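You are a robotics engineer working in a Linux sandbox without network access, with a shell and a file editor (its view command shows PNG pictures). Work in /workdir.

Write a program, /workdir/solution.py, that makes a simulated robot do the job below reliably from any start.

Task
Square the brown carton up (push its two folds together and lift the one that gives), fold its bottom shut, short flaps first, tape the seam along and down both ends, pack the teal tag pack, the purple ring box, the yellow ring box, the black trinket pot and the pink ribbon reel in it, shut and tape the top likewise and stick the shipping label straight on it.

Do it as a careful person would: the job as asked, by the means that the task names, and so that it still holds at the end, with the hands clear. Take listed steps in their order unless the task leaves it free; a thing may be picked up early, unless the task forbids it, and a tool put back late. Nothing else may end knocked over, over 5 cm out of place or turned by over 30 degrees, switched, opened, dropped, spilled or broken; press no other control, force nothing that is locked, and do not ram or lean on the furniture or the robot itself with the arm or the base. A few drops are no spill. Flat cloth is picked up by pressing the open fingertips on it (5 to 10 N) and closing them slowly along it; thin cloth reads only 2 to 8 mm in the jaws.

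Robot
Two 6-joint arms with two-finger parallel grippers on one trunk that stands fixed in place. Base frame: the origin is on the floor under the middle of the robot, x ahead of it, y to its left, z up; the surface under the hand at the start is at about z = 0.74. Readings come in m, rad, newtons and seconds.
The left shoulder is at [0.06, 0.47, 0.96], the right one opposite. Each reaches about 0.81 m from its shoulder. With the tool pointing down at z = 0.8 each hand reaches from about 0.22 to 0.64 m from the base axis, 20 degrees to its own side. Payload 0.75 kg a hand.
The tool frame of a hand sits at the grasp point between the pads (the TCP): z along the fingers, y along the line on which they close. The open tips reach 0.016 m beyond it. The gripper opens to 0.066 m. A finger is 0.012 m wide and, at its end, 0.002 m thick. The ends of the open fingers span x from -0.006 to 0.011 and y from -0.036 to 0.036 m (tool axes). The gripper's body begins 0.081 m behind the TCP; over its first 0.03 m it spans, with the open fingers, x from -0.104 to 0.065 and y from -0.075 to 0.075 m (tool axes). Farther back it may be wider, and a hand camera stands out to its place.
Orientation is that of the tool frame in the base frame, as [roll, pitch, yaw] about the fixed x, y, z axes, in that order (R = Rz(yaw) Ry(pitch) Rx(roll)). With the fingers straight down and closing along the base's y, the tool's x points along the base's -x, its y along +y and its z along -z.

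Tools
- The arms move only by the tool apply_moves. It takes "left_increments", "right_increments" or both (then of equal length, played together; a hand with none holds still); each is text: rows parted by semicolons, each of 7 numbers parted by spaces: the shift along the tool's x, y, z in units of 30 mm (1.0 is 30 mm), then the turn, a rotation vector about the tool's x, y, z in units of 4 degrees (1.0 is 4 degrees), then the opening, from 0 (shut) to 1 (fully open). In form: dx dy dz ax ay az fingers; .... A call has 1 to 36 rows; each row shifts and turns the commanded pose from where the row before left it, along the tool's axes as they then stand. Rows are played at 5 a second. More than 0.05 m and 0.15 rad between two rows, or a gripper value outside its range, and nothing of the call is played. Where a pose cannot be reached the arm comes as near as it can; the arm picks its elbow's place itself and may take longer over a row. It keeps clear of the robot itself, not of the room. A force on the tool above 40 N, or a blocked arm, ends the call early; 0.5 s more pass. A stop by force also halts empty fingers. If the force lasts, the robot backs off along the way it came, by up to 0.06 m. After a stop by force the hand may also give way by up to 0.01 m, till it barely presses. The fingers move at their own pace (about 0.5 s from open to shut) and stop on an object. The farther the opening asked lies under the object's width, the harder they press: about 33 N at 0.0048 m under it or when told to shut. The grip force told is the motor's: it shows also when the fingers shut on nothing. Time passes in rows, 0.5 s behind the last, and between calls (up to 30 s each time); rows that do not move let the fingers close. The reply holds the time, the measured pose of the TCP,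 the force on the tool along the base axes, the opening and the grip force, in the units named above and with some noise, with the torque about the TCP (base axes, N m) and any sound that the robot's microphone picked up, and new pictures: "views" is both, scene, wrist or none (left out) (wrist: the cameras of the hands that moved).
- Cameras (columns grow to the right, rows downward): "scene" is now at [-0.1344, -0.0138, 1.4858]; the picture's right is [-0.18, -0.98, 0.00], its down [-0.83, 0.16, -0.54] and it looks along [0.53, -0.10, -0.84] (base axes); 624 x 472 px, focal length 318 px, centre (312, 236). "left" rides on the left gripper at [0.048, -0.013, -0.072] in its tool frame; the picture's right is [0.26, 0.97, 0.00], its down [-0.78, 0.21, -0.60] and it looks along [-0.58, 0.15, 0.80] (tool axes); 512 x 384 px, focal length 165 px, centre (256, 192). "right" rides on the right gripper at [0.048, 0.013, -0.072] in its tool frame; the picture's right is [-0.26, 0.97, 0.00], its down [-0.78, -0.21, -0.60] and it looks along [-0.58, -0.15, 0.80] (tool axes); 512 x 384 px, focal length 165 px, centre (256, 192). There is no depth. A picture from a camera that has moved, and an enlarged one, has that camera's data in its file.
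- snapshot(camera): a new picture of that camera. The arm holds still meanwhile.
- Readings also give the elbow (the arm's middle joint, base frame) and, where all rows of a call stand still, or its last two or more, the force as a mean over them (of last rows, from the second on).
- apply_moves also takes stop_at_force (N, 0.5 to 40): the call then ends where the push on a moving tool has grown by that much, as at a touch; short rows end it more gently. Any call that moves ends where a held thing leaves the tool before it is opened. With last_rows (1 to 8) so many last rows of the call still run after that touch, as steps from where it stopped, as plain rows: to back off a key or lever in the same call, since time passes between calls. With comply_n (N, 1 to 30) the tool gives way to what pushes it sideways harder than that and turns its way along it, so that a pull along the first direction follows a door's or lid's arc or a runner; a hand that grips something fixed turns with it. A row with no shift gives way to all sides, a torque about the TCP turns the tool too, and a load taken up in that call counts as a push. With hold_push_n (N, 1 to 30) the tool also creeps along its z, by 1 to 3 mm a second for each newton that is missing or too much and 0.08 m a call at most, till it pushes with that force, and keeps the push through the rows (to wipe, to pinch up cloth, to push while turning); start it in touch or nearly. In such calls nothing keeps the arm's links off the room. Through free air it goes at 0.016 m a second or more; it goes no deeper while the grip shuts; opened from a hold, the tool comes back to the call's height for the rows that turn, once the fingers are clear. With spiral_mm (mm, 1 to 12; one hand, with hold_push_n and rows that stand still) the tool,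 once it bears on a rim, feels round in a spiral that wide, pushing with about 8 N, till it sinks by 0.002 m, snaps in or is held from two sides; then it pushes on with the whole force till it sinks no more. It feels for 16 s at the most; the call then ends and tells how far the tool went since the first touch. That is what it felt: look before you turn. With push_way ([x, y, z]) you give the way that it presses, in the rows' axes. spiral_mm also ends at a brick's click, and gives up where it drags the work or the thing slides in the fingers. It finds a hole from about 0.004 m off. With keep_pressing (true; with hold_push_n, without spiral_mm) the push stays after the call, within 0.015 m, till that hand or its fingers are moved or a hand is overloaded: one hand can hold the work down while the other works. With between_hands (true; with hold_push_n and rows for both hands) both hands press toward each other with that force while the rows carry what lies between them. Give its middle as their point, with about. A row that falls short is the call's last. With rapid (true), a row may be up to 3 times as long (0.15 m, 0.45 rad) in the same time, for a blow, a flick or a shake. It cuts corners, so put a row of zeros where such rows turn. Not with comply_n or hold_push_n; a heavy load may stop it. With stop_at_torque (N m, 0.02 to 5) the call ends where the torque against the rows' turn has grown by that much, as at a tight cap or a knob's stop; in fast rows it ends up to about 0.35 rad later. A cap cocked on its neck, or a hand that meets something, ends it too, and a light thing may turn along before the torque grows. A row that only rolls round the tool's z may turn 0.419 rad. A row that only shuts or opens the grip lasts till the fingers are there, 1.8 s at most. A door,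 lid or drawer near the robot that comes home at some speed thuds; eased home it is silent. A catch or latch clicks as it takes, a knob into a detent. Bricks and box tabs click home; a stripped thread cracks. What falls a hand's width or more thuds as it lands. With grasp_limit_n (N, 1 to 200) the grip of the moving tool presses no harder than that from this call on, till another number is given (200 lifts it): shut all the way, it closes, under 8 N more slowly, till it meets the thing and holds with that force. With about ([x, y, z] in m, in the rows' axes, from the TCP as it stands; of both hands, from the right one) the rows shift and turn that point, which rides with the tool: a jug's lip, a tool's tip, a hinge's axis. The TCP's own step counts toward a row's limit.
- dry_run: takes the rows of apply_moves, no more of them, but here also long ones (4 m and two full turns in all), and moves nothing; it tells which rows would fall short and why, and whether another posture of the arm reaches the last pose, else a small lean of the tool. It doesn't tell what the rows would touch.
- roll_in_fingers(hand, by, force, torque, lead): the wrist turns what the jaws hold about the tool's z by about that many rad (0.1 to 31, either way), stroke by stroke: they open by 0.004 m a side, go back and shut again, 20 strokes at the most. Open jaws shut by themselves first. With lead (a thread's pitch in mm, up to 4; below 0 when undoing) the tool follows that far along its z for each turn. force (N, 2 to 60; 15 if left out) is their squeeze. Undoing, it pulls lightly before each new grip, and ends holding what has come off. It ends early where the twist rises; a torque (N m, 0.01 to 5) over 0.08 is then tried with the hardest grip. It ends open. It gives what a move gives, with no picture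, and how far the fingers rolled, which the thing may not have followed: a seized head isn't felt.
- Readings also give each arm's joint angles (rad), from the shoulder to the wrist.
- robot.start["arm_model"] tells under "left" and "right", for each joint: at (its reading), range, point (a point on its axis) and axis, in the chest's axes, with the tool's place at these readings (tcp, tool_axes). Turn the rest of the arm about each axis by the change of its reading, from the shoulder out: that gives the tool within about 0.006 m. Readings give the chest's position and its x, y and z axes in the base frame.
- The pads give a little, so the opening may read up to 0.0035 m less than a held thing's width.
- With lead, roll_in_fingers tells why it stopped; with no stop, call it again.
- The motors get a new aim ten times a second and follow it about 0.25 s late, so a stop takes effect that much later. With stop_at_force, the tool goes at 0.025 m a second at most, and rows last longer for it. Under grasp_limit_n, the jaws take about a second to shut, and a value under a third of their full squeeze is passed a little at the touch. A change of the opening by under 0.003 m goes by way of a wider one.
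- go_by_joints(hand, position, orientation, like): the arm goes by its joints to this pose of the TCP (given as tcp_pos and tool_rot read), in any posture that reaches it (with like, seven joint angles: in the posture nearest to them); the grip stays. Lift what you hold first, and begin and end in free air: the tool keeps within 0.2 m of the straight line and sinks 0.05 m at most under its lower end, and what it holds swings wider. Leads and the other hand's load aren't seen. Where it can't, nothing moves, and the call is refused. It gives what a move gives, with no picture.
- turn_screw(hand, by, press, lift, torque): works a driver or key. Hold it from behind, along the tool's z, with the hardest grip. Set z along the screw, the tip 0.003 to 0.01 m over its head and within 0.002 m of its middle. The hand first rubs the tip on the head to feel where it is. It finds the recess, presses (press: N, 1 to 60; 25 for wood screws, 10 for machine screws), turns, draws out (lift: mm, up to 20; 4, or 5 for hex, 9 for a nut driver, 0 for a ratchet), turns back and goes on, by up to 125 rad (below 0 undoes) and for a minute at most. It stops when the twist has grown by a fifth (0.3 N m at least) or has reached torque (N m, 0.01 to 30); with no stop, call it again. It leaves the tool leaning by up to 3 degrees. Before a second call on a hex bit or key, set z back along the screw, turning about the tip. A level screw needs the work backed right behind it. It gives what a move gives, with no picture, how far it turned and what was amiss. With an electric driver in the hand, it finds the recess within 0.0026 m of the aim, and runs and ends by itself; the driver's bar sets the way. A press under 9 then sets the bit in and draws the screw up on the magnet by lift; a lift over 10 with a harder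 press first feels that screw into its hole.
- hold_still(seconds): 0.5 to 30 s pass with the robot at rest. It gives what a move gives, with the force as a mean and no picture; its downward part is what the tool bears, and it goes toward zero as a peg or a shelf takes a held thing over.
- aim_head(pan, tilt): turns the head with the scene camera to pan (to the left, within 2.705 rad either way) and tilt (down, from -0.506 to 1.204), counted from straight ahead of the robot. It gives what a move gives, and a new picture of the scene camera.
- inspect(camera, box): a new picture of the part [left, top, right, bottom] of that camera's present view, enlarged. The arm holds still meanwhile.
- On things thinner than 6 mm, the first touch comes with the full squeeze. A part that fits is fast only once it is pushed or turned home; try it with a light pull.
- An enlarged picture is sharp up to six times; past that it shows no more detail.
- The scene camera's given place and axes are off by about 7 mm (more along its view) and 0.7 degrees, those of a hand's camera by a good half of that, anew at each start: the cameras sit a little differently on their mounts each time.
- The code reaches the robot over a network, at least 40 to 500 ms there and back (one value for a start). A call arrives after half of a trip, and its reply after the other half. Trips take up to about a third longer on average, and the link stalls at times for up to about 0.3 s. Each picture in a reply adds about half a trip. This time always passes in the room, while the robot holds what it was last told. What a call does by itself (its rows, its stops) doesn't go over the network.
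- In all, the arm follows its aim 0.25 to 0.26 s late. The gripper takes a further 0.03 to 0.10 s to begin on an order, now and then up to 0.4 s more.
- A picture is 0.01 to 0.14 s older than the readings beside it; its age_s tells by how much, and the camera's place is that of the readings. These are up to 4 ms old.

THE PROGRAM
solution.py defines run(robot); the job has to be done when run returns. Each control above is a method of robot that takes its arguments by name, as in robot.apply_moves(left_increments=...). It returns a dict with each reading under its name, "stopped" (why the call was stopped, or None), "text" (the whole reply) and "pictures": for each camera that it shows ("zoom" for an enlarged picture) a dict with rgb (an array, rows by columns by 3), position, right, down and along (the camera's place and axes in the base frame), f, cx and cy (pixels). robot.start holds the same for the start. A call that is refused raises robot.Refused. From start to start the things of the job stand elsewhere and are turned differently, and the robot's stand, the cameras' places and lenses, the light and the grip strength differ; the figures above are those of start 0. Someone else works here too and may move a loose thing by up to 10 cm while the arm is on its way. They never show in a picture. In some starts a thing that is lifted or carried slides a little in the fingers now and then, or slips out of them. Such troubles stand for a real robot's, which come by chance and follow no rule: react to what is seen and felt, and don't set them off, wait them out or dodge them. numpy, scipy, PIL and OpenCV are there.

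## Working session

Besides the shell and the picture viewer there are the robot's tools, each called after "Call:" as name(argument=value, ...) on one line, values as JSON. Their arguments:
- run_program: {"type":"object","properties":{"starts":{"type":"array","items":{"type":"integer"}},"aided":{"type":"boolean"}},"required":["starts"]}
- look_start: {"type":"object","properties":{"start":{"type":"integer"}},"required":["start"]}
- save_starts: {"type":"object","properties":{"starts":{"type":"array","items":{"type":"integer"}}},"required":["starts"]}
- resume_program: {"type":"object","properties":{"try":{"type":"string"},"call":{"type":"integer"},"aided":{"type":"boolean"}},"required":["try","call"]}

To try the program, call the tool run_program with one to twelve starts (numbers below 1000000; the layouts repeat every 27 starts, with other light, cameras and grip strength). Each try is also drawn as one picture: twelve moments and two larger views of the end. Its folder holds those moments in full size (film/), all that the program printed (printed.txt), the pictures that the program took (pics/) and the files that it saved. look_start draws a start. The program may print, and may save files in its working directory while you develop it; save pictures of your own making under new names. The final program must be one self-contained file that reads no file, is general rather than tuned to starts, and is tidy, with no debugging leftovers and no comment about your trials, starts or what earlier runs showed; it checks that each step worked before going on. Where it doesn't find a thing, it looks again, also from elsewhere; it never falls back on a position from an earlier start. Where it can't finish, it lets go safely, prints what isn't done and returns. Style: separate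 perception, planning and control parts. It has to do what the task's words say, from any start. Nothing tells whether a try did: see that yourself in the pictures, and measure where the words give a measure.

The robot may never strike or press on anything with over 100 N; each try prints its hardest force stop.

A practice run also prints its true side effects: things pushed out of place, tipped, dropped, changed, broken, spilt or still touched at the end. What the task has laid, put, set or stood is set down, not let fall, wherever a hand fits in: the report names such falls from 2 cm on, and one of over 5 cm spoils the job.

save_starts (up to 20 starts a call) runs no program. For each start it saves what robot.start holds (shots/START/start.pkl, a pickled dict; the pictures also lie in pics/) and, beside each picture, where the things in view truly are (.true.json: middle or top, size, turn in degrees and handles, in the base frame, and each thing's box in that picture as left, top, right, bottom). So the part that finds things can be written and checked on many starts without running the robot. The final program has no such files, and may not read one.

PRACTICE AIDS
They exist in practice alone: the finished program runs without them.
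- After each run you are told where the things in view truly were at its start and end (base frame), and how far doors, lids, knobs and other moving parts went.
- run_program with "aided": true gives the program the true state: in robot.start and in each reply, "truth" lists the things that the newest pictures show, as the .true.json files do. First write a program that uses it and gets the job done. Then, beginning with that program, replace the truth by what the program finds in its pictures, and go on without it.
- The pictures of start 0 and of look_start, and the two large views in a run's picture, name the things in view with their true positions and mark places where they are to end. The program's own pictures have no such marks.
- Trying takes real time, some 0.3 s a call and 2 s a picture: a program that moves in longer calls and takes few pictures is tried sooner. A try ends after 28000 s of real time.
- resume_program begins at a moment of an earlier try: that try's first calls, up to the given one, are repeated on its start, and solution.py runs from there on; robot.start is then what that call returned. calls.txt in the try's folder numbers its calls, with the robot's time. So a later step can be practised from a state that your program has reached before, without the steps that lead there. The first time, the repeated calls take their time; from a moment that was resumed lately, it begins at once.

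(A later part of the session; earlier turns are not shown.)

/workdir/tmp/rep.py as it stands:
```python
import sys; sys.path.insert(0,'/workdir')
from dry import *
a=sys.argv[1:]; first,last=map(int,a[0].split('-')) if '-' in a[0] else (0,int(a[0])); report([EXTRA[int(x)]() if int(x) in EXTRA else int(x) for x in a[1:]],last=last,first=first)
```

```bash
cd /workdir && cat src/p_job.py | sed -n 1,420p
```

```text
# ======================================================================================
# The job
# ======================================================================================

def both(pose, hands=HANDS):
    return {hand: pose(hand) for hand in hands}


class Job:
    """Each step looks at the work and says whether it is done; if not, it takes the next action toward that."""

    def __init__(self, robot):
        self.driver = Driver(robot)
        self.eyes = Eyes(self.driver)
        self.carton = Carton('lying', 0.42, -0.12, rad(-90), 2)
        self.goods = {}  # by name, the frames of those that are not yet packed
        self.board = self.label = self.gun = self.places = None
        self.gun_aside = np.zeros(3)  # how far the tape gun has been laid out of the way
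        self.gun_stowed = True  # False from going for the tape gun until it's laid back
        self.roller = None  # while the tape gun is held
        self.held = None  # while a good is held: the hand, the good and the grip that it was taken with
        self.doubted = None  # where the last look before a grip did not show the good
        self.creased = 0  # how often the upper short flaps have been folded far in
        self.peeled = False  # whether the left hand holds the label
        self.pressed = False  # whether the label has been pressed down

    def steps(self):
        packing = [('pack the ' + good.name, lambda good=good: self.pack(good), 8) for good in GOODS]
        return [('calibrate the cameras', self.calibrate, 3), ('find the things', self.survey, 2),
                ('square the carton up', self.square_up, 12), ('shut and tape the bottom', self.seal, 18),
                ('turn the carton over', self.turn_over, 10), ('open the top', self.open_top, 7), *packing,
                ('shut and tape the top', self.seal, 18), ('stick the label on', self.stick_label, 5),
                ('put the tape gun back', self.stow_gun, 4)]

    @property
    def closing(self):
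        return self.places.closing[self.carton.stance]

    def persist(self, step, rounds):
        for _ in range(rounds):
            try:
                self.mark()  # DEV
                if step():
                    return True
            except Trouble as trouble:
                print('Trying again, as %s.' % trouble)
                if not self.withdraw():
                    break
        return False

    # ---- Getting out of the way, and looking ----

    def park(self, hands=HANDS):
        self.driver.glide(both(lambda hand: PARKED * MIRROR[hand], hands))

    def clear_off(self, hands=HANDS):
        """Draw the hands back along their fingers, lift them over the work and park them."""
        def way(hand):
            arm = self.driver.arms[hand]
            if np.abs(arm.posture - PARKED * MIRROR[hand]).max() < 0.1:
                return [arm.posture]
            back = arm.model.carried(arm.posture, -0.05 * arm.aim.R[:, 2])
            return [back, arm.model.carried(back, max(0, 1.02 - arm.model.tool(back).p[2]) * Z), PARKED * MIRROR[hand]]

        self.driver.glide(both(way, hands))

    def withdraw(self):
        """Put back what is held, let go of the carton and park. Says whether that was done."""
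        for _ in range(3):
            try:
                if self.roller:
                    self.put_gun_back()
                if self.held:
                    self.put_good_back()
                for hand, arm in self.driver.arms.items():
                    if arm.opening < 0.03 and not (hand == 'left' and self.peeled):
                        self.driver.grip(hand, min(OPEN, max(0.035, arm.width + 0.012)))
                self.clear_off()
                return True
            except Trouble as trouble:
                print('Withdrawing again, as %s.' % trouble)
        return False

    def views(self, point, radius, hands=HANDS):
        """Pictures of a place: as things stand, then with the free hands out of the way, then from those hands."""
        yield self.eyes.zoom(point, radius)
        if hands:
            self.clear_off(hands)
        yield self.eyes.zoom(point, radius + 0.05)
        for hand in hands:
            self.driver.glide({hand: SURVEY[2 if SIDE[hand] * point[1] < 0.3 else 0] * MIRROR[hand]})
            picture = self.eyes.look(hand)
            self.park([hand])
            yield picture

    def see(self, thing, centre, reach, hands=HANDS):
        floor = self.floor if isinstance(thing, Good) else lambda point: centre[2]
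        for picture in self.views(centre + thing.height * Z, reach + 0.06, hands):
            frame, quality = thing.find(picture, centre, reach, floor)
            if quality > thing.sure_fit:
                return frame
        raise Trouble('the %s is not to be seen' % thing.name)

    def floor(self, point):
        on_board = self.board is None or np.all(np.abs(self.board.local(point)[:2]) < BOARD_HALF[:2])
        return TABLE + BOARD_HEIGHT * on_board

    def see_carton(self, *others, free=HANDS):
        """Look for the carton as it is expected, then farther around and also as the others."""
        expected = self.carton
        found, quality = find_carton(self.eyes.zoom(expected.mouth.p, 0.2), [expected], 0.03, rad(10))
        if quality < 0.52 or not found.is_at(expected.place, 0.025, 12):
            for picture in self.views(expected.walls.p, 0.3, free):
                found, quality = find_carton(picture, [expected, *others], 0.16, rad(45))
                if quality > 0.4:
                    found, quality = max((found, quality), find_carton(self.eyes.zoom(found.mouth.p, 0.2), [found], 0.01, 0.05),
                                         key=lambda result: result[1])
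                if quality > 0.45:
                    break
            else:
                raise Trouble('the carton is not to be seen')
        self.carton = found
        self.told(found, quality)  # DEV
        return found

    def confirm_carton(self):
        """With the hands about to touch the carton, make sure that it's still where it was seen."""
        now = carton_now(self.eyes.zoom(self.carton.mouth.p, 0.27), self.carton)
        if not now.is_at(self.carton.place, 0.012, 5):
            self.carton = now
            raise Trouble('the carton is no longer where it was seen')

    def calibrate(self):
        self.eyes.aim_head(-0.12, 0.88)
        shots = []
        for posture in SURVEY:
            self.driver.glide(both(lambda hand: posture * MIRROR[hand]))
            self.driver.call('hold_still', seconds=0.5)
            shots += [self.eyes.raw(hand) for hand in HANDS]
        self.park()
        for point, radius in (((0.7, -0.1, 0.87), 0.17), ((0.47, 0.17, 0.77), 0.17), ((0.45, -0.3, 0.76), 0.22)):
            shots.append(self.eyes.raw('scene', self.eyes.box_around(vec(*point), radius)))
        return self.eyes.learn(shots) < 0.012

    def survey(self):
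        self.goods = {good.name: self.see(good, vec(0.42, 0.16, TABLE), 0.18) for good in GOODS}
        middle = np.mean([frame.p for frame in self.goods.values()], 0)
        for picture in self.views(middle, 0.2):
            board, quality = fit_rigid(Edges(picture), BOARD, level(*middle[:2], 0), 0.05, math.pi / 2)
            if quality > 0.45:
                self.board, self.places = board, Places(board)
                self.label = self.see(LABEL, vec(0.62, 0.15, TABLE + FEEDER_HEIGHT), 0.16)
                self.gun = self.see(GUN, vec(0.5, -0.5, TABLE), 0.2)
                return True
        raise Trouble('the board is not to be seen')

    # ---- Squaring the carton up ----

    def square_up(self):
        if not self.stow_gun():
            return False
        other = Carton('upended', *self.places.shearing.p[:2], 0, 35) if self.carton.stance == 'lying' else \
            Carton('lying', 0, 0, 0, 30).at(self.places.flat)
        carton = self.see_carton(other)
        if carton.stance == 'upended':
            if abs(carton.shear - 90) < 7:
                return True
            self.pinch()
            self.shear()
        elif carton.shear > 23 and carton.is_at(self.places.flat.shifted(0.04 * X), 0.06, 20):
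            self.stand_up()
            self.see_carton(free=[])
            self.pinch(['left'])
            self.shear()
        elif carton.shear > 9 and carton.is_at(self.places.flat, 0.05, 20):
            self.squeeze()
        elif self.places.gun_shift(self.gun).any() and not self.gun_aside.any():
            self.take_gun()
            self.put_gun_back(self.places.gun_shift(self.gun))
        elif not self.places.is_laid_out(carton.place) or set(self.drag_holds()) - set(self.eyes.calibration.touches):
            self.drag()
        elif carton.far > -12:
            self.bend_flap()
        else:
            self.lift_fold()
        return False

    def drag_holds(self):
        return drag_holds(self.carton.place, self.places.flat, self.surroundings())

    def drag(self):
        """Slide the flat carton to the work place under the finger tips; their height on it refines the calibration."""
        d, start, goal = self.driver, self.carton.place, self.places.flat
        holds = self.drag_holds()
        spots = {hand: drag_spot(x) for hand, (x, _) in holds.items()}
        if 'right' not in holds:
            raise Trouble('the carton is out of reach')
        if 'left' not in holds:
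            goal = start.shifted(goal.at(drag_spot(-0.06)) - start.at(drag_spot(-0.06)))
        raised = both(lambda hand: 0.0)

        def tips(sheet, up=0.0):
            return both(lambda hand: drag_pose(sheet, hand, *holds[hand], up + raised[hand]), holds)

        d.glide({hand: [tips(start, 0.12)[hand], tips(start, 0.04)[hand]] for hand in holds}, opening=SHUT)
        self.confirm_carton()
        ways = both(lambda hand: np.linalg.norm(goal.at(spots[hand]) - start.at(spots[hand])) + 0.005, holds)
        press = both(lambda hand: -(4 + 7.5 * ways[hand] / max(ways.values())) * Z, holds)
        d.go(tips(start, 0.012), speed=0.08)
        d.move(tips(start), speed=0.05)
        raised['right'] = np.clip((d.right.pose.p - d.right.aim.p)[2], 0, 0.004)  # so near its shoulder, the arm is stiff
        d.move(tips(start), push=press)
        ends = both(lambda hand: goal.at(start.local(d.arms[hand].pose.p)), holds)
        aims = tips(goal)
        for _ in range(3):
            d.move(aims, push=press, speed=0.05, rest=1)
            print('  short', [((ends[h] - d.arms[h].pose.p) * 1000).round() for h in holds])  # DEV
            aims = both(lambda hand: aims[hand].shifted((ends[hand] - d.arms[hand].pose.p) * (1, 1, 0)), holds)
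        d.move(tips(goal), push=press, speed=0.05, rest=1)
        self.show('dragged', holds)  # DEV
        touches = both(lambda hand: (d.arms[hand].read_joints, lowest_spot(d.arms[hand].pose.R), goal.at(spots[hand])[2]), holds)
        print('  touch', {h: round(1000 * (d.arms[h].pose.at(t[1])[2] - t[2]), 1) for h, t in touches.items()}, holds)  # DEV
        d.go(tips(goal, 0.05))
        self.carton = self.carton.at(goal)
        if self.carton.shear <= 9:
            self.eyes.calibration.touches.update(touches)
            self.eyes.refit()

    def slip_under_flap(self, sheet):
        """Feel with the right hand's lower finger for the gap between the two layers of flaps."""
        d = self.driver
        for up in (0, 0.0015, -0.0015, 0.003):
            for radius in (0.085, 0.08):
                d.go({'right': flap_scoop(sheet, radius, up=up)}, speed=0.04, rest=1)
            d.move({'right': flap_scoop(sheet, 0.064, up=up)}, speed=0.025, rest=1)
            self.show('under %s' % up, ['right'])  # DEV
            if (d.right.aim.p - d.right.pose.p) @ sheet.R[:, 1] < 0.007:
                return
        raise Trouble('the finger does not get under the flap')

    def bend_flap(self):
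        """Bend the upper left flap up, so that the one under it can be held down."""
        d, sheet = self.driver, self.carton.place
        (x, y, lean), _ = roomiest('left', WALL_PINS, self.surroundings(), 0.04, lambda *pin: [wall_pin(sheet, *pin, up) for up in (0.04, 0)])
        flap = sheet.shifted((x + 0.025) / 2 * sheet.R[:, 0])
        print('  pin', x, lean, _)  # DEV
        d.glide({'left': wall_pin(sheet, -0.09, y, lean, 0.13), 'right': flap_scoop(flap, 0.09, up=0.1, x=0.05)}, opening={'left': 0.04, 'right': OPEN})
        d.go({'left': wall_pin(sheet, x, y, lean, 0.04), 'right': flap_scoop(flap, 0.09, up=0.054)})
        self.confirm_carton()
        d.go({'left': wall_pin(sheet, x, y, lean, 0.016), 'right': flap_scoop(flap, 0.09, up=0.014)}, speed=0.08)
        d.move({'left': wall_pin(sheet, x, y, lean)}, speed=0.05)
        d.move({'left': wall_pin(sheet, x, y, lean)}, push={'left': -14 * Z})
        self.slip_under_flap(flap)
        d.move({'right': [flap_scoop(flap, 0.06, angle) for angle in (8, 25, 45, 60)]}, speed=0.05, rest=5)
        d.move({'right': [flap_scoop(flap, 0.06, 45), flap_scoop(flap, 0.065, 25), flap_scoop(flap, 0.095, 10)]}, speed=0.05)
        d.go({'left': wall_pin(sheet, x - 0.015, y, lean, 0.11), 'right': flap_scoop(flap, 0.095, up=0.06, x=0.04)})
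        self.park(['right'])
        self.carton = self.carton.but(far=-20)

    def lift_fold(self):
        """Hold the lower layer down and lift the right fold, which gives, out of the dead flat."""
        d, sheet = self.driver, self.carton.place
        pinned = sheet.shifted(0.012 * self.places.stretch * Y)
        d.glide({'left': [flap_pin(pinned, -0.135, 0.12), flap_pin(pinned, -0.135, 0.05)],
                 'right': [fold_scoop(sheet, 0.16, up=0.12), fold_scoop(sheet, 0.162, up=0.05)]},
                opening={'left': SHUT, 'right': OPEN})
        self.confirm_carton()
        d.go({'left': flap_pin(pinned, -0.135, 0.012), 'right': fold_scoop(sheet, 0.162, up=0.012)}, speed=0.06)
        d.go({'left': flap_pin(pinned, -0.128, 0.004), 'right': fold_scoop(sheet, 0.162, up=0.004)}, speed=0.04)
        d.move({'left': [flap_pin(pinned, -0.11, 0.004), flap_pin(pinned, -0.11, 0)]}, speed=0.04)
        d.move({'left': flap_pin(pinned, -0.11, 0)}, push={'left': -16 * Z})
        d.go({'right': fold_scoop(sheet, 0.16)}, speed=0.03, rest=1)
        d.move({'right': fold_scoop(sheet, 0.145)}, speed=0.04)
        self.show('under', ['right'])  # DEV
        arc = ((0.145, 5), (0.143, 10), (0.139, 20), (0.136, 35), (0.136, 50))
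        d.move({'right': [fold_scoop(sheet, *spot) for spot in arc]}, speed=0.05)
        self.show('lifted')  # DEV
        d.move({'right': [fold_scoop(sheet, 0.136, angle) for angle in (35, 20)]}, speed=0.05)
        d.move({'right': [fold_scoop(sheet, 0.14, 8), fold_scoop(sheet, 0.17, up=0.027, lean=35)]}, speed=0.06)
        d.go({'left': [flap_pin(pinned, -0.14, 0.012), flap_pin(pinned, -0.14, 0.1)], 'right': fold_scoop(sheet, 0.19, up=0.09, lean=10)})
        self.carton = self.carton.but(shear=16)

    def squeeze(self):
        """Push the two folds together until the carton is square, and let it spring back."""
        d, sheet, rest = self.driver, self.carton.place.shifted(-0.018 * self.places.stretch * X), self.carton.shear
        pushes = {'left': left_fold_push, 'right': right_fold_push}

        def push(hand, shear):
            return pushes[hand](sheet.shifted(np.interp(shear, (30, 60), (0, 1)) * self.places.slide), shear)

        d.glide({'left': [left_fold_push(sheet, rest, 0.013, 0.12), left_fold_push(sheet, rest, 0.013, 0.05)],
                 'right': [right_fold_push(sheet, rest, 0.015).shifted(up * Z) for up in (0.09, 0.05)]}, opening={'left': SHUT, 'right': 0.044})
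        self.confirm_carton()
        d.go({'left': left_fold_push(sheet, rest, 0.01, 0.001), 'right': right_fold_push(sheet, rest, 0.012)}, speed=0.05)
        for force, shears in ((3, [rest]), (5, [rest + 5, 30, 45]), (2, [60, 75, 84] + [84] * 8 + [75, 60, 45]), (0, [30])):
            d.move(both(lambda hand: [push(hand, shear) for shear in shears]),
                   speed=0.06, push=both(lambda hand: SIDE[hand] * force * sheet.R[:, 0]))
        aside = right_fold_push(sheet, 30, 0.02)
        d.go({'left': [left_fold_push(sheet, 30, 0.01, 0.008), left_fold_push(sheet, 30, 0.015, 0.15)], 'right': [aside, aside.shifted(0.08 * Z)]})
        self.carton = self.carton.but(shear=31)

    def stand_up(self):
        """Take the lying carton by its upper long flap and stand it on its top flaps. The hand keeps its hold."""
        d, carton = self.driver, self.carton
        grip = flap_grip(carton, 'right', 0, 33).shifted(0.002 * Z)
        before = grip.shifted(0.004 * Z - 0.037 * carton.place.R[:, 1])
        d.glide({'left': PARKED * MIRROR['left'], 'right': before.shifted(0.07 * Z)}, opening=0.05)
        self.confirm_carton()
        d.go({'right': before})
        d.go({'right': grip}, speed=0.05)
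        spot = carton.mouth.local(grip.p)
        d.move({'right': [(Pose(tipped(carton, tilt).at(spot), grip.R), opening)
                          for tilt, opening in ((4, 0.03), (9, 0.016), (14, 0.007), (16, SHUT))]}, speed=0.08, rest=2)
        self.check_pinch(['right'])
        held = carton.mouth.inv() @ flap_grip(carton, 'right', 3)
        path = [mouth @ held for mouth in raising(carton, self.places.shearing)]
        d.move({'right': path}, speed=0.1, rest=3)
        self.show('hanging', ['right'])  # DEV
        d.move({'right': path[-1].shifted(-0.04 * Z)}, speed=0.05)
        self.carton = Carton('upended', 0, 0, 0, carton.shear + 4, far=carton.far).at(self.places.shearing)
        d.move({'right': path[-1].shifted(-0.007 * Z)}, speed=0.05)

    def pinch(self, hands=HANDS):
        """Take hold of the standing carton's long flaps."""
        d, carton = self.driver, self.carton
        rests = both(lambda hand: -getattr(carton, hand))

        def way(hand, lean):
            grip = flap_grip(carton, hand, rests[hand] + 4, lean)
            out = carton.mouth.R @ vec(0, SIDE[hand] * sin(rests[hand]), cos(rests[hand]))
            return [grip.shifted(0.06 * out + 0.04 * Z + 0.04 * SIDE[hand] * Y), grip.shifted(0.055 * out), grip.shifted(0.04 * out), grip]

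        def least_lean(hand):
            leans = max(28, rests[hand] + 3) + vec(0, 8, 16, 24)
            return next((lean for lean in leans if ARMS[hand].reaches(way(hand, lean))), leans[-1])

        leans = both(least_lean)
        ways = both(lambda hand: way(hand, leans[hand]), hands)
        d.glide({hand: poses[:2] for hand, poses in ways.items()}, opening=0.05)
        self.confirm_carton()
        d.go({hand: poses[2] for hand, poses in ways.items()})
        d.go({hand: poses[3] for hand, poses in ways.items()}, speed=0.06)

        def closing(hand):
            splays = np.interp((0.4, 0.68, 0.92, 1), (0, 1), (rests[hand], leans[hand] - 3))
            if hand not in hands:
                return [flap_grip(carton, hand, splay) for splay in splays]
            return [(flap_grip(carton, hand, splay, leans[hand]), opening) for splay, opening in zip(splays, (0.03, 0.015, 0.006, SHUT))]

        d.move(both(closing), rest=2)
        self.check_pinch(HANDS)
        self.carton = carton.but(left=3 - leans['left'], right=3 - leans['right'])

    def check_pinch(self, hands):
        print('  pinch', [round(self.driver.arms[hand].width * 1000, 1) for hand in hands])  # DEV
        if not all(0.0008 < self.driver.arms[hand].width < 0.012 for hand in hands):
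            raise Trouble('a flap is not in the fingers')

    def shape(self, *stages, up=0.004, **options):
        """With both long flaps pinched, take the carton through the given stages, a little off the table."""
        self.driver.move(both(lambda hand: [flap_grip(stage, hand, -getattr(stage, hand)).shifted(up * Z) for stage in stages]), **options)
        self.carton = stages[-1]

    def shear(self):
        """Shear the pinched carton well past square, as it springs back, and bring it to the closing place."""
        carton = self.carton.but(left=-25 - 8 * self.places.stretch, right=-25).at(self.places.shearing)
        peak = 152 if carton.shear < 90 else 70
        self.shape(*(carton.but(shear=shear) for shear in np.linspace(carton.shear, peak, 8)), speed=0.05, rest=24)
        self.shape(*(carton.but(shear=shear) for shear in np.linspace(peak, 90, 5)), speed=0.05)
        self.splay(self.closing)

    def splay(self, place, left=72, right=102):
        """Bend the pinched long flaps outward, so that they stay out of the way, and leave the carton at the place."""
        start, up = self.carton, 0.09 if self.carton.stance == 'upright' else 0.004
        self.shape(start, up=up, speed=0.08)
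        self.shape(start.at(self.closing), up=up, speed=0.06)
        self.shape(*(self.carton.but(left=start.left - share * (left + start.left), right=start.right - share * (right + start.right))
                     for share in np.linspace(0.2, 1, 5)), up=up, rest=12)
        eased = self.carton.but(left=-0.53 * left - 2, right=-0.53 * right - 4)
        self.shape(eased.but(left=(eased.left - left) / 2, right=(eased.right - right) / 2), eased, up=up)
        self.set_down(place, min(up, 0.03))

    def set_down(self, place, up):
        """Carry the pinched carton to the place and let go."""
        d, carton = self.driver, self.carton.at(place)
        self.shape(carton, up=up, speed=0.1)
        self.shape(carton, up=0.001, speed=0.06)
        d.move(both(lambda hand: (d.arms[hand].aim, 0.04)), rest=2)
        d.go(both(lambda hand: d.arms[hand].aim.backed(0.06)))
        self.clear_off()

    # ---- Shutting and taping ----

    def seal(self):
        carton = self.see_carton()
        folded, placed = min(carton.left, carton.right), carton.is_at(self.closing, 0.025, 8)
        if folded > 70 and placed and self.is_taped():
            return True
        if not self.stow_gun():
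            return False
        if folded > 10 and not (placed and gun_room(carton.mouth) > 0.08):
            self.carry(carton, 0 * Z, -10, 60, 0.02)
        elif folded > 70:
            self.driver.glide({'left': straddle(carton.mouth, 0.07)}, opening=OPEN)
            self.confirm_carton()
            self.bear_down(straddle(carton.mouth, 0))
            self.tape()
        elif max(carton.left, carton.right) > 20:
            self.fold()
            self.tape()
        elif carton.left > -15 or carton.right > -35:
            self.pinch()
            self.splay(self.closing)
        elif not placed:
            self.pinch()
            self.set_down(self.closing, 0.006)
        elif carton.near < 20 or self.creased < 1 + (carton.near < 52):  # from the head, 30 degrees look much like 74
            self.crease_short_flaps()
        else:
            self.fold()
```

```bash
cd /workdir && sed -n 420,990p src/p_job.py | cut -c1-170 | head -330
```

```text
            self.fold()
            self.tape()
        return False

    def crease_short_flaps(self):
        """Fold the short flaps far in, so that they stay half shut."""
        d, mouth = self.driver, self.carton.mouth
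        starts = both(lambda hand: -40) if self.carton.stance == 'upright' else {'left': 0, 'right': min(0, self.carton.far)}

        def push(hand, angle, out=0.0, up=0.0):
            lean = np.interp(angle, (0, 60, 135), vec(32, 23, 15) + 6 * self.places.stretch if hand == 'left' else (32, 23, 21))
            return short_flap_push(mouth, hand, angle, 1, lean, out, up)

        d.glide(both(lambda hand: [push(hand, starts[hand], 0.028, 0.05).shifted(back * (Z + SIDE[hand] * Y)) for back in (0.05, 0)]), opening=SHUT)
        self.confirm_carton()
        d.go(both(lambda hand: push(hand, starts[hand], 0.028)))
        d.move(both(lambda hand: [push(hand, angle) for angle in (starts[hand], 0, 20, 40, 60, 80, 100, 115, 127)]), speed=0.08, rest=45)
        self.show('creased')  # DEV
        self.creased += max(d.left.lag, d.right.lag) < 0.02
        d.move(both(lambda hand: [push(hand, angle) for angle in (105, 85, 65, 45)]), speed=0.08)
        d.go(both(lambda hand: push(hand, 20, up=0.055)))
        self.carton = self.carton.but(near=62, far=62)
        self.clear_off()

    def fold(self):
        """Shut the short flaps, then the long ones, and leave the left hand holding them down."""
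        d, carton, mouth = self.driver, self.carton, self.carton.mouth
        self.creased = 0
        starts = both(lambda hand: min(55, getattr(carton, hand) - 12))
        outside = both(lambda hand: [long_flap_push(mouth, hand, starts[hand], 0.04, 0.09), long_flap_push(mouth, hand, starts[hand], 0.03)])

        def close(hand, force):
            stages = [starts[hand], *(angle for angle in (40, 62, 82, 90) if angle > starts[hand])]
            for first, last in zip(stages, stages[1:]):
                arc = [long_flap_push(mouth, hand, angle) for angle in np.linspace(first, last, 2 + int(last - first) // 15)]
                d.move({hand: arc}, speed=0.06, rest=1, push={hand: -force * (last == 90) * Z})
                self.show('closed %d' % last, [hand])  # DEV
                if d.arms[hand].lag > 0.015:
                    raise Trouble('the %s flap does not go down' % hand)

        if carton.left < 35:
            d.glide({'left': outside['left'], 'right': [wedge(mouth, 0.11), wedge(mouth, 0.06)]}, opening=OPEN)
            self.confirm_carton()
            d.go({'left': outside['left'][1], 'right': wedge(mouth, 0.035)})
            self.wedge_short_flaps()
            close('left', 14)
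            d.grip('right', 0.02)
            d.go({'right': wedge(mouth, 0.1)})
        else:
            d.glide({'left': outside['left']}, opening=OPEN)
            self.confirm_carton()
            close('left', 14)
        self.carton = carton.but(left=90, near=95, far=95)
        d.glide({'right': outside['right']}, opening=OPEN)
        d.go({'right': outside['right'][1]})
        close('right', 12)
        self.carton = self.carton.but(right=90)
        off = [long_flap_push(mouth, 'left', angle, up=up) for angle, up in ((70, 0), (45, 0), (35, 0.035))]
        d.go({'left': [*off, off[-1].shifted(-0.07 * X), straddle(mouth, 0.07, -90).shifted(0.03 * Y), straddle(mouth, 0.07)]})
        self.bear_down(straddle(mouth, 0))
        d.go({'right': long_flap_push(mouth, 'right', 90, 0.05, 0.06)})
        self.park(['right'])
        self.show('straddled', ['left'])  # DEV
        picture = self.eyes.zoom(mouth.p, 0.2)
        self.carton = carton_now(picture, self.carton.but(shear=90))
        self.told(self.carton, 0)  # DEV
        if d.left.lag > 0.012 or find_carton(picture, [self.carton], 0.005, 0.02)[0].right < 75:
            raise Trouble('the long flaps do not stay shut')

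    def wedge_short_flaps(self):
        """Take both short flaps down by their edges. Edges that have slid up the fingers force these together."""
        d = self.driver
        for along, least_width in ((0, 0.041), (-0.002, 0.041), (0.002, 0.041), (0, 0.034)):
            mouth = self.carton.mouth.shifted(along * X)
            d.go({'right': (wedge(mouth, 0.035), OPEN)}, rest=2)
            d.move({'right': (wedge(mouth, -0.003), 0.06)}, speed=0.04)
            for up, opening in ((-0.005, 0.06), (-0.016, 0.053), (-0.028, 0.047)):
                d.move({'right': (wedge(mouth, up), opening)}, speed=0.03, rest=1, push={'right': -8 * Z})
            self.show('wedged', ['right'])  # DEV
            if d.right.width > least_width and d.right.pose.p[2] < d.right.aim.p[2] - 0.002:
                return
            d.grip('right', 0.02)
            d.go({'right': wedge(mouth, 0.035)}, speed=0.06)
        raise Trouble('the short flaps do not go down')

    def bear_down(self, pose):
        """Hold the carton down with the left hand."""
        self.driver.move({'left': pose}, speed=0.06)
        self.driver.move({'left': pose}, push={'left': -22 * Z})

    def take_gun(self):
        """Pick the gun up by its handle, loosely at first, so that it sinks against the hand and can slip no further."""
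        d, model = self.driver, ARMS['right']
        self.gun_stowed = False
        for _ in range(4):
            seen = self.see(GUN, self.gun.p, 0.12, ['right'])
            self.gun, q = seen, gun_pick(seen)
            high = model.carried(q, vec(-0.02, 0, 0.13))
            d.glide({'right': [np.r_[high[:4], max(high[4], 0.3), high[5]], high, model.carried(q, vec(-0.01, 0, 0.05))]}, opening=OPEN)
            now, quality = GUN.find(self.eyes.look('right'), self.gun.p, 0.12)
            if quality < 0.4 or now.gap(self.gun)[0] < 0.012 and now.gap(self.gun)[1] < rad(8):
                d.glide({'right': q}, speed=0.06)
                if 0.018 < d.grip('right', SHUT, force=9) < 0.027:
                    break
                d.grip('right', OPEN)
            self.clear_off(['right'])
        else:
            raise Trouble('the tape gun cannot be gripped')
        self.roller = Roller(d, self.eyes)
        d.glide({'right': [model.carried(q, up * Z) for up in (0.06, 0.12)]}, speed=0.05)
        d.grip('right', SHUT)
        d.call('hold_still', seconds=1)
        self.roller.hold = self.roller.look()

    def put_gun_back(self, aside=0 * Z):
        d, model = self.driver, ARMS['right']
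        if d.right.width > 0.015:
            self.gun, self.gun_aside = self.gun.shifted(aside - self.gun_aside), aside
            q = gun_pick(self.gun @ Pose(-GUN_CREEP * X))
            if d.right.aim.gap(model.tool(q))[0] > 0.16:
                if self.carton.mouth.local(d.right.aim.at(self.roller.hold.p))[1] > -0.1:
                    self.roller.lift_off()
                self.clear_off(['left'])
                ready = model.solve(self.roller.tool_for(gun_ready(self.carton.mouth)))
                d.glide({'right': [model.carried((d.right.posture + ready) / 2, 0.05 * (X + Z)), ready, model.carried(q, 0.17 * Z)]})
            d.glide({'right': model.carried(q, 0.1 * Z)})
            d.glide({'right': [model.carried(q, up * Z) for up in (0.05, 0.001)]}, speed=0.04)
            self.show('gun down', ['right'])  # DEV
            if d.right.pose.gap(model.tool(q))[0] > 0.025:
                raise Trouble('the tape gun does not go down on the table')
            self.gun_stowed = d.right.width > 0.015
        self.roller = None
        d.right.carry()
        d.grip('right', 0.05)
        self.clear_off()

    def stow_gun(self):
        """If the tape gun has been dropped, lay it back in its place. Says whether it's known to be there."""
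        if self.gun_stowed:
            return True
        home, gun = self.gun.shifted(-self.gun_aside), self.see_fallen_gun()
        self.gun, self.gun_aside = home, np.zeros(3)
        lying = gun @ GUN_LYING.inv()
        shift, angle = lying.gap(home)
        print('  stow', round(shift, 3), round(deg(angle)), T('red tape gun'))  # DEV
        if shift > 0.1 or angle > rad(20):
            self.fetch_gun(gun, home)
        elif shift > 0.028:
            self.gun, self.gun_aside = level(*lying.p[:2], lying.yaw), (lying.p - home.p) * (1, 1, 0)
            self.take_gun()
            self.put_gun_back()
        else:
            self.gun_stowed = True
        return self.gun_stowed

    def fetch_gun(self, gun, home):
        d, (q, poses) = self.driver, gun_fetch(gun, home, BASE_PLATE + self.carton.figure)
        d.glide({'right': [ARMS['right'].carried(q, 0.1 * Z), q]}, opening=OPEN)
        d.go({'right': poses[1]}, speed=0.06)
        if not 0.018 < d.grip('right', SHUT, force=13) < 0.027:
            raise Trouble('the tape gun is not in the fingers')
        self.fetching(poses)  # DEV
        d.move({'right': poses[2:]}, speed=0.08, rest=1)
        d.grip('right', OPEN)
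        self.clear_off(['right'])

    def see_fallen_gun(self):
        centre = vec(0.52, -0.4, TABLE)
        for picture in self.views(centre, 0.36):
            gun, quality = fallen_gun(picture, centre, 0.4)
            if quality > 0.36:
                handle = gun.at(HANDLE_MIDDLE)
                gun, quality = fallen_gun(self.eyes.zoom(gun.at(HUB), 0.22), handle, 0.07)
                if quality > 0.42:
                    return gun
        raise Trouble('the tape gun is not to be seen')

    def tape(self):
        """Lay one strip up the far end, along the seam and down the near end, and cut it there.

        Tape is heard to rip off the roll as it's laid, but for a strip's beginning; where it isn't, the roller presses harder.
        """
        d, model, mouth = self.driver, ARMS['right'], self.carton.mouth
        if gun_room(mouth) < 0.03:
            raise Trouble('the far end is out of the tape gun\'s reach')
        self.take_gun()
        roller = self.roller
        d.glide({'right': [model.carried(gun_pick(self.gun), 0.17 * Z), model.solve(roller.tool_for(gun_ready(mouth)))]})
        self.mark('gun')  # DEV

        def fly(spots):
            for spot in spots:
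                roller.roll(gun_pose(mouth, *spot))

        def lay(spots, force, boosts=(1, 1.15, 1.3)):
            for spot in spots:
                any(roller.press(gun_pose(mouth, *spot), boost * mouth.R @ force) for boost in boosts)

        beyond = gun_pose(mouth, 0.145, 0.025, 20)
        d.go({'right': [roller.tool_for(gun) for gun in (beyond.shifted(vec(0, -0.1, 0.01)), beyond, gun_pose(mouth, 0.14, -0.02, 12))]})
        fly([(0.138, -0.044, 5), (0.128, *UP_FAR_END[0][1:])])
        lay(UP_FAR_END[:1], -5.5 * X, [1])
        lay(UP_FAR_END[1:], -6 * X)
        mouth = mouth.shifted(roller.depth)
        fly(ROUND_FAR_CORNER)
        lay(ALONG_SEAM[:2], -7.6 * Z)
        d.go({'left': [straddle(mouth, 0.05), straddle(mouth, 0.07).shifted(vec(-0.03, 0.12, 0))]})
        self.park(['left'])
        lay(ALONG_SEAM[2:5], -7.6 * Z)
        d.glide({'left': [top_pin(mouth, 0.12).shifted(0.15 * Y), top_pin(mouth, 0.07).shifted(0.05 * Y)]})
        d.go({'left': top_pin(mouth, 0.02)})
        self.bear_down(top_pin(mouth, 0))
        lay(ALONG_SEAM[5:], -7.6 * Z)
        self.mark('edge')  # DEV
        fly(ROUND_NEAR_CORNER)
        lay(DOWN_NEAR_END, 6 * X)
        x, z, _ = DOWN_NEAR_END[-1]
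        any('snap' in roller.roll(gun_pose(mouth, x, z, lean), mouth.R @ (4 * X)) for lean in (47, 41, 36, 32))
        roller.roll(gun_pose(mouth, x - 0.02, z, 45))
        d.go({'right': roller.tool_for(gun_pose(mouth, -0.165, -0.02, 52))}, speed=0.05)
        self.put_gun_back()
        self.carton = self.carton.sealed()

    def is_taped(self):
        """Look for the tape on the seam and the near end, and with the right hand's camera on the far end."""
        mouth = self.carton.mouth
        picture = self.eyes.zoom(mouth.at(0, 0, -0.02), 0.13)
        shares = {name: tape_share(picture, mouth, name) for name in ('seam', 'near end')}
        self.driver.glide({'right': [far_end_view(mouth).shifted(vec(-0.04, -0.06, 0.08)), far_end_view(mouth)]}, opening=OPEN)
        shares['far end'] = tape_share(self.eyes.look('right'), mouth, 'far end')
        self.clear_off(['right'])
        print('  shares', shares)  # DEV
        bare = [name for name, share in shares.items() if share < 0.85]
        if bare:
            print('The tape has gaps on the %s.' % ' and the '.join(bare))
        return not bare

    # ---- Turning the carton over and packing it ----

    def turn_over(self):
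        if not self.stow_gun():
            return False
        shut = self.carton.sealed()
        stances = [shut.but(stance='upended'), shut.but(stance='on end'), Carton('upright', shut.x, shut.y, shut.yaw)]
        carton = self.see_carton(*(other for other in stances if other.stance != shut.stance))
        if carton.stance != 'on end':  # either way up it has the same outline, but only its bottom is taped
            top = stances[0].at(carton.place).mouth
            stance = stances[0 if tape_share(self.eyes.zoom(top.p, 0.13), top, 'seam') > 0.55 else 2]
            if stance.stance != carton.stance:
                self.carton = stance.at(carton.place)
                carton = self.see_carton()
        if carton.stance == 'upright':
            return True
        if carton.stance == 'upended':
            self.carry(stances[1], 0 * Z, -50, 60, 0.06)
        else:
            self.carry(stances[2], vec(-0.025, 0, 0.03), -65, 52, 0.03)
        return False

    def carry(self, goal, spot, pitch, lean, lift):
        """Clasp the carton at a spot off its middle and set it on the closing place, pitched away to its next stance if the goal has that."""
        d, goal = self.driver, goal.at(self.places.closing[goal.stance])
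        start, end = (Pose(carton.walls.p, carton.place.R) for carton in (self.carton, goal))
        swing = 0 if goal.stance == self.carton.stance else 90

        def hands(frame, share, gap=0.0):
            return both(lambda hand: clasp(frame @ Pose(turn(Y, rad(share * swing)) @ spot), hand, pitch + share * swing, gap, lean))

        def aloft(share):
            between = start.toward(end, share)
            return hands(Pose((*between.p[:2], start.p[2] + lift), between.R), share)

        beside = hands(start, 0, 0.04)
        way = both(lambda hand: [aloft(share)[hand] for share in np.linspace(0, 1, 7)])
        d.glide(both(lambda hand: [ARMS[hand].start_for([beside[hand].shifted(up * (Z + 0.5 * SIDE[hand] * Y)), *way[hand]]) for up in (0.1, 0)]),
                opening=OPEN)
        self.confirm_carton()
        press = both(lambda hand: -7 * SIDE[hand] * start.R[:, 1])
        d.go(hands(start, 0, 0.012))
        d.move(hands(start, 0), speed=0.04)
        d.move(hands(start, 0), push=press, rest=1)
        d.move(aloft(0), push=press, speed=0.08)
        d.move(way, push=press)
        self.carton = goal
        d.move(hands(end.shifted(0.002 * Z), 1), push=press, speed=0.06, rest=1)
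        d.go(hands(end, 1, 0.03), speed=0.08)
        d.go({hand: pose.shifted(0.12 * Z) for hand, pose in hands(end, 1, 0.05).items()})
        self.clear_off()

    def open_top(self):
        carton = self.see_carton()
        if max(carton.near, carton.far) > -15 and carton.is_at(self.closing, 0.025, 8):
            self.spread_short_flaps()
        elif max(carton.near, carton.far) > -15:
            self.pinch()
            self.set_down(self.closing, 0.006)
        elif max(carton.left, carton.right) > -38:
            self.pinch()
            self.splay(self.places.packing, left=106)
        else:
            return True
        return False

    def spread_short_flaps(self):
        d, mouth = self.driver, self.carton.mouth.shifted(-0.002 * Z)

        def push(hand, angle, out=0.0, up=0.0):
            return short_flap_push(mouth, hand, angle, -1, 24 + 5 * self.places.stretch * (hand == 'left'), out, up)

        d.glide(both(lambda hand: push(hand, 0, -0.017, 0.065)), opening=SHUT)
        self.confirm_carton()
        d.go(both(lambda hand: push(hand, 0, -0.017)))
        d.move(both(lambda hand: [push(hand, angle) for angle in (0, -20, -40, -60, -75)]), speed=0.08, rest=5)
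        d.move(both(lambda hand: [push(hand, angle) for angle in (-55, -35, -15)]), speed=0.08)
        d.go(both(lambda hand: push(hand, 0, up=0.075)))
        self.carton = self.carton.but(near=-28, far=-32)
        self.clear_off()

    def pack(self, good):
        """The right hand packs; what it cannot take from where it stands, the left hand sets before it."""
        frame = self.see_good(good)
        carton = self.see_carton()
        if np.all(np.abs(carton.place.local(frame.p)[:2]) < (HALF_LENGTH, HALF_WIDTH)):
            del self.goods[good.name]
            return True
        if not carton.is_at(self.places.packing, 0.03, 10):
            self.pinch()
            self.set_down(self.places.packing, 0.006)
            return False
        lean = math.copysign(15, SLOTS[good.name][1])
```

```bash
cd /workdir && (timeout 500 python3 tmp/rep.py 11-11 0 5 6 12 21 2>&1 | tail -30); ./final.py && wc -l solution.py && cp solution.py tmp/final_100.py && rm -rf tmp/src_100 && cp -r src tmp/src_100
```

```text
0 edge 0.012 t 301
5 edge 0.112 t 300
6 edge 0.062 t 307
12 edge 0.012 t 300
21 edge 0.062 t 307
crease_short_flaps:upri hands 0.008 line436 starts [0, 5, 6, 12, 21]
swing right q4 0.000 [   4.   -8.  146. -130.    2.  -47.] starts [5, 6, 21]
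tape/take_gun:upri r q4 0.021  starts [21, 5, 6, 12]
tape/put_gun_back:upri r q4 0.026  starts [21, 5, 6, 12]
undefined set()
used once ['__add__', '__matmul__', '__repr__']
2614 lines; longest 165 [1049, 1050, 1053, 1240, 1900, 1902, 1945, 1952, 2084, 2099, 2320, 2334, 2586]
2614 solution.py
```

Call:
run_program(starts=[87,88,89,90,91,92,93,94,95,96,97,98])

```text
start 87: the program ran to its end; ended at 1382 s after 691 calls; force stops 0; side effects: none; picture: runs/100_start87/film.png
truly, at the start (base frame, m): brown carton middle [0.469, -0.1, 0.742], turned -80.0 degrees; teal tag pack middle [0.54, 0.162, 0.76], turned -90.0 degrees; brown carton inside top [0.43, -0.107, 0.818], turned -80.0 degrees; purple ring box middle [0.369, 0.212, 0.768], turned -90.0 degrees; yellow ring box middle [0.369, 0.112, 0.768], turned -90.0 degrees; black trinket pot middle [0.456, 0.212, 0.771], turned -90.0 degrees; pink ribbon reel middle [0.456, 0.112, 0.761], turned -90.0 degrees; shipping label middle [0.663, 0.187, 0.815], turned -96.0 degrees; brown carton left bottom flap middle [0.384, -0.079, 0.748], turned to 0.0 degrees (shut 90.0, open 0.0); black work board middle [0.454, 0.162, 0.744], turned -90.0 degrees; brown carton front bottom flap middle [0.387, -0.114, 0.742], turned to 0.0 degrees (shut 90.0, open 0.0); brown carton left wall middle [0.463, -0.065, 0.748], turned to 2.0 degrees (shut 90.0, open 0.0); brown carton back bottom flap middle [0.413, -0.262, 0.751], turned to 0.0 degrees (shut 90.0, open 0.0); brown carton back wall middle [0.495, -0.248, 0.751], turned to 178.0 degrees (shut 90.0, open 0.0); brown carton left top flap middle [0.542, -0.051, 0.748], turned to 0.0 degrees (shut 90.0, open 0.0); brown carton front top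 flap middle [0.552, -0.085, 0.742], turned to 0.0 degrees (shut 90.0, open 0.0)
truly, at the end (base frame, m): brown carton middle [0.38, -0.03, 0.787], turned -1.0 degrees; brown carton inside top [0.378, -0.107, 0.748], turned -1.0 degrees; pink ribbon reel middle [0.425, -0.145, 0.76], turned -92.0 degrees; shipping label middle [0.38, -0.078, 0.835], turned -90.0 degrees; red tape gun middle [0.524, -0.49, 0.769], turned -2.0 degrees; brown carton back wall middle [0.384, -0.184, 0.787], turned to 92.6 degrees (shut 90.0, open 0.0); brown carton back top flap middle [0.384, -0.146, 0.833], turned to 89.9 degrees (shut 90.0, open 0.0)
truly, parts that move: brown carton left bottom flap turns from 90 (shut) to 0 (open) degrees: 0 at the start, -47 to 123.4 on the way, 89.7 at the end; brown carton front bottom flap turns from 90 (shut) to 0 (open) degrees: 0 at the start, -67.3 to 90.7 on the way, 90 at the end; brown carton left wall turns from 90 (shut) to 0 (open) degrees: 2 at the start, 2 to 135 on the way, 87.4 at the end; brown carton back bottom flap turns from 90 (shut) to 0 (open) degrees: 0 at the start, -99.3 to 90.4 on the way, 90 at the end; brown carton back wall turns from 90 (shut) to 0 (open) degrees: 178 at the start, 45 to 178 on the way, 92.6 at the end; brown carton left top flap turns from 90 (shut) to 0 (open) degrees: 0 at the start, -56.4 to 118.5 on the way, 90 at the end; brown carton front top flap turns from 90 (shut) to 0 (open) degrees: 0 at the start, -101.5 to 90.6 on the way, 90.3 at the end; brown carton back top flap turns from 90 (shut) to 0 (open) degrees: 0 at the start, -97.3 to 90.3 on the way, 89.9 at the end
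Trying again, as the teal tag pack is no longer where it was seen.
Trying again, as the teal tag pack is no longer where it was seen.
Trying again, as the teal tag pack is no longer where it was seen.
The label lies 0 degrees askew, 2 mm from its spot.
The carton is packed, taped and labelled.

start 88: the program ran to its end; ended at 1322 s after 662 calls; force stops 0; side effects: none; picture: runs/100_start88/film.png
truly, at the start (base frame, m): brown carton middle [0.419, -0.052, 0.742], turned -85.0 degrees; teal tag pack middle [0.54, 0.212, 0.76], turned -90.0 degrees; brown carton inside top [0.379, -0.055, 0.818], turned -85.0 degrees; purple ring box middle [0.369, 0.262, 0.768], turned -90.0 degrees; yellow ring box middle [0.369, 0.162, 0.768], turned -90.0 degrees; black trinket pot middle [0.456, 0.262, 0.771], turned -90.0 degrees; pink ribbon reel middle [0.456, 0.162, 0.761], turned -90.0 degrees; shipping label middle [0.66, 0.194, 0.815], turned -89.0 degrees; black work board middle [0.454, 0.212, 0.744], turned -90.0 degrees; brown carton left bottom flap middle [0.336, -0.023, 0.748], turned to 0.0 degrees (shut 90.0, open 0.0); brown carton front bottom flap middle [0.335, -0.058, 0.742], turned to 0.0 degrees (shut 90.0, open 0.0); brown carton left wall middle [0.416, -0.017, 0.748], turned to 2.0 degrees (shut 90.0, open 0.0); brown carton back bottom flap middle [0.347, -0.208, 0.751], turned to 0.0 degrees (shut 90.0, open 0.0); brown carton left top flap middle [0.496, -0.01, 0.748], turned to 0.0 degrees (shut 90.0, open 0.0); yellow t-shirt middle [0.636, 0.399, 0.773]; brown carton back wall middle [0.431, -0.201, 0.751], turned to 178.0 degrees (shut 90.0, open 0.0)
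truly, at the end (base frame, m): brown carton middle [0.385, -0.026, 0.787], turned -3.0 degrees; brown carton inside top [0.381, -0.103, 0.748], turned -3.0 degrees; pink ribbon reel middle [0.422, -0.145, 0.76], turned -93.0 degrees; shipping label middle [0.385, -0.076, 0.835], turned -92.0 degrees; brown carton back wall middle [0.383, -0.18, 0.787], turned to 92.3 degrees (shut 90.0, open 0.0); red tape gun middle [0.537, -0.414, 0.769], turned -1.0 degrees; brown carton back top flap middle [0.385, -0.142, 0.833], turned to 89.9 degrees (shut 90.0, open 0.0)
truly, parts that move: brown carton left bottom flap turns from 90 (shut) to 0 (open) degrees: 0 at the start, -44.2 to 117.7 on the way, 89.7 at the end; brown carton front bottom flap turns from 90 (shut) to 0 (open) degrees: 0 at the start, -71 to 90.8 on the way, 90 at the end; brown carton left wall turns from 90 (shut) to 0 (open) degrees: 2 at the start, 2 to 135 on the way, 87.7 at the end; brown carton back bottom flap turns from 90 (shut) to 0 (open) degrees: 0 at the start, -96.8 to 90.3 on the way, 90 at the end; brown carton left top flap turns from 90 (shut) to 0 (open) degrees: 0 at the start, -52.1 to 117.3 on the way, 89.9 at the end; brown carton back wall turns from 90 (shut) to 0 (open) degrees: 178 at the start, 45 to 178 on the way, 92.3 at the end; brown carton back top flap turns from 90 (shut) to 0 (open) degrees: 0 at the start, -100.8 to 90.3 on the way, 89.9 at the end; brown carton front top flap turns from 90 (shut) to 0 (open) degrees: 0 at the start, -97.7 to 90.3 on the way, 90.3 at the end
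The label lies 1 degrees askew, 1 mm from its spot.
The carton is packed, taped and labelled.

start 89: the program ran to its end; ended at 1307 s after 662 calls; force stops 0; side effects: none; picture: runs/100_start89/film.png
truly, at the start (base frame, m): teal tag pack middle [0.486, 0.209, 0.76], turned -91.0 degrees; brown carton inside top [0.359, -0.094, 0.818], turned -109.0 degrees; purple ring box middle [0.316, 0.263, 0.768], turned -91.0 degrees; yellow ring box middle [0.315, 0.163, 0.768], turned -91.0 degrees; black trinket pot middle [0.403, 0.261, 0.771], turned -91.0 degrees; pink ribbon reel middle [0.402, 0.161, 0.761], turned -91.0 degrees; shipping label middle [0.59, 0.169, 0.815], turned -91.0 degrees; black work board middle [0.4, 0.211, 0.744], turned -91.0 degrees; brown carton left bottom flap middle [0.332, -0.047, 0.748], turned to 0.0 degrees (shut 90.0, open 0.0); brown carton front bottom flap middle [0.317, -0.079, 0.742], turned to 0.0 degrees (shut 90.0, open 0.0); brown carton back bottom flap middle [0.268, -0.221, 0.751], turned to 0.0 degrees (shut 90.0, open 0.0); brown carton left wall middle [0.408, -0.074, 0.748], turned to 2.0 degrees (shut 90.0, open 0.0); brown carton back wall middle [0.347, -0.248, 0.751], turned to 178.0 degrees (shut 90.0, open 0.0); brown carton left top flap middle [0.483, -0.1, 0.748], turned to 0.0 degrees (shut 90.0, open 0.0); brown carton front top flap middle [0.475, -0.134, 0.742], turned to 0.0 degrees (shut 90.0, open 0.0); brown carton back top flap middle [0.426, -0.276, 0.751], turned to 0.0 degrees (shut 90.0, open 0.0)
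truly, at the end (base frame, m): brown carton middle [0.384, -0.022, 0.787], turned -1.0 degrees; brown carton inside top [0.383, -0.099, 0.748], turned -1.0 degrees; pink ribbon reel middle [0.429, -0.139, 0.76], turned -92.0 degrees; shipping label middle [0.385, -0.07, 0.835], turned -90.0 degrees; red tape gun middle [0.475, -0.445, 0.769], turned -2.0 degrees; brown carton back wall middle [0.388, -0.176, 0.787], turned to 92.6 degrees (shut 90.0, open 0.0); brown carton back top flap middle [0.389, -0.137, 0.833], turned to 89.8 degrees (shut 90.0, open 0.0)
truly, parts that move: brown carton left bottom flap turns from 90 (shut) to 0 (open) degrees: 0 at the start, -43.7 to 120 on the way, 89.7 at the end; brown carton front bottom flap turns from 90 (shut) to 0 (open) degrees: 0 at the start, -68.8 to 90.7 on the way, 90 at the end; brown carton back bottom flap turns from 90 (shut) to 0 (open) degrees: 0 at the start, -96.2 to 90.3 on the way, 90 at the end; brown carton left wall turns from 90 (shut) to 0 (open) degrees: 2 at the start, 2 to 135 on the way, 87.4 at the end; brown carton back wall turns from 90 (shut) to 0 (open) degrees: 178 at the start, 45 to 178 on the way, 92.6 at the end; brown carton left top flap turns from 90 (shut) to 0 (open) degrees: 0 at the start, -55.3 to 115.8 on the way, 89.9 at the end; brown carton front top flap turns from 90 (shut) to 0 (open) degrees: 0 at the start, -100.7 to 90.6 on the way, 90.3 at the end; brown carton back top flap turns from 90 (shut) to 0 (open) degrees: 0 at the start, -98.3 to 90.3 on the way, 89.8 at the end
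The label lies 1 degrees askew, 1 mm from its spot.
The carton is packed, taped and labelled.

start 90: the program ran to its end; ended at 1445 s after 712 calls; force stops 0; side effects: none; picture: runs/100_start90/film.png
truly, at the start (base frame, m): brown carton middle [0.412, -0.042, 0.742], turned -113.0 degrees; teal tag pack middle [0.49, 0.212, 0.76], turned -90.0 degrees; brown carton inside top [0.376, -0.026, 0.818], turned -113.0 degrees; purple ring box middle [0.319, 0.262, 0.768], turned -90.0 degrees; yellow ring box middle [0.319, 0.162, 0.768], turned -90.0 degrees; black trinket pot middle [0.406, 0.262, 0.771], turned -90.0 degrees; pink ribbon reel middle [0.406, 0.162, 0.761], turned -90.0 degrees; shipping label middle [0.637, 0.219, 0.815], turned -94.0 degrees; brown carton front bottom flap middle [0.335, -0.009, 0.742], turned to 0.0 degrees (shut 90.0, open 0.0); brown carton left bottom flap middle [0.352, 0.022, 0.748], turned to 0.0 degrees (shut 90.0, open 0.0); brown carton left wall middle [0.426, -0.009, 0.748], turned to 2.0 degrees (shut 90.0, open 0.0); brown carton back bottom flap middle [0.277, -0.148, 0.751], turned to 0.0 degrees (shut 90.0, open 0.0); brown carton back wall middle [0.354, -0.18, 0.751], turned to 178.0 degrees (shut 90.0, open 0.0); brown carton left top flap middle [0.499, -0.04, 0.748], turned to 0.0 degrees (shut 90.0, open 0.0); brown carton front top flap middle [0.49, -0.074, 0.742], turned to 0.0 degrees (shut 90.0, open 0.0); black work board middle [0.404, 0.212, 0.744], turned -90.0 degrees
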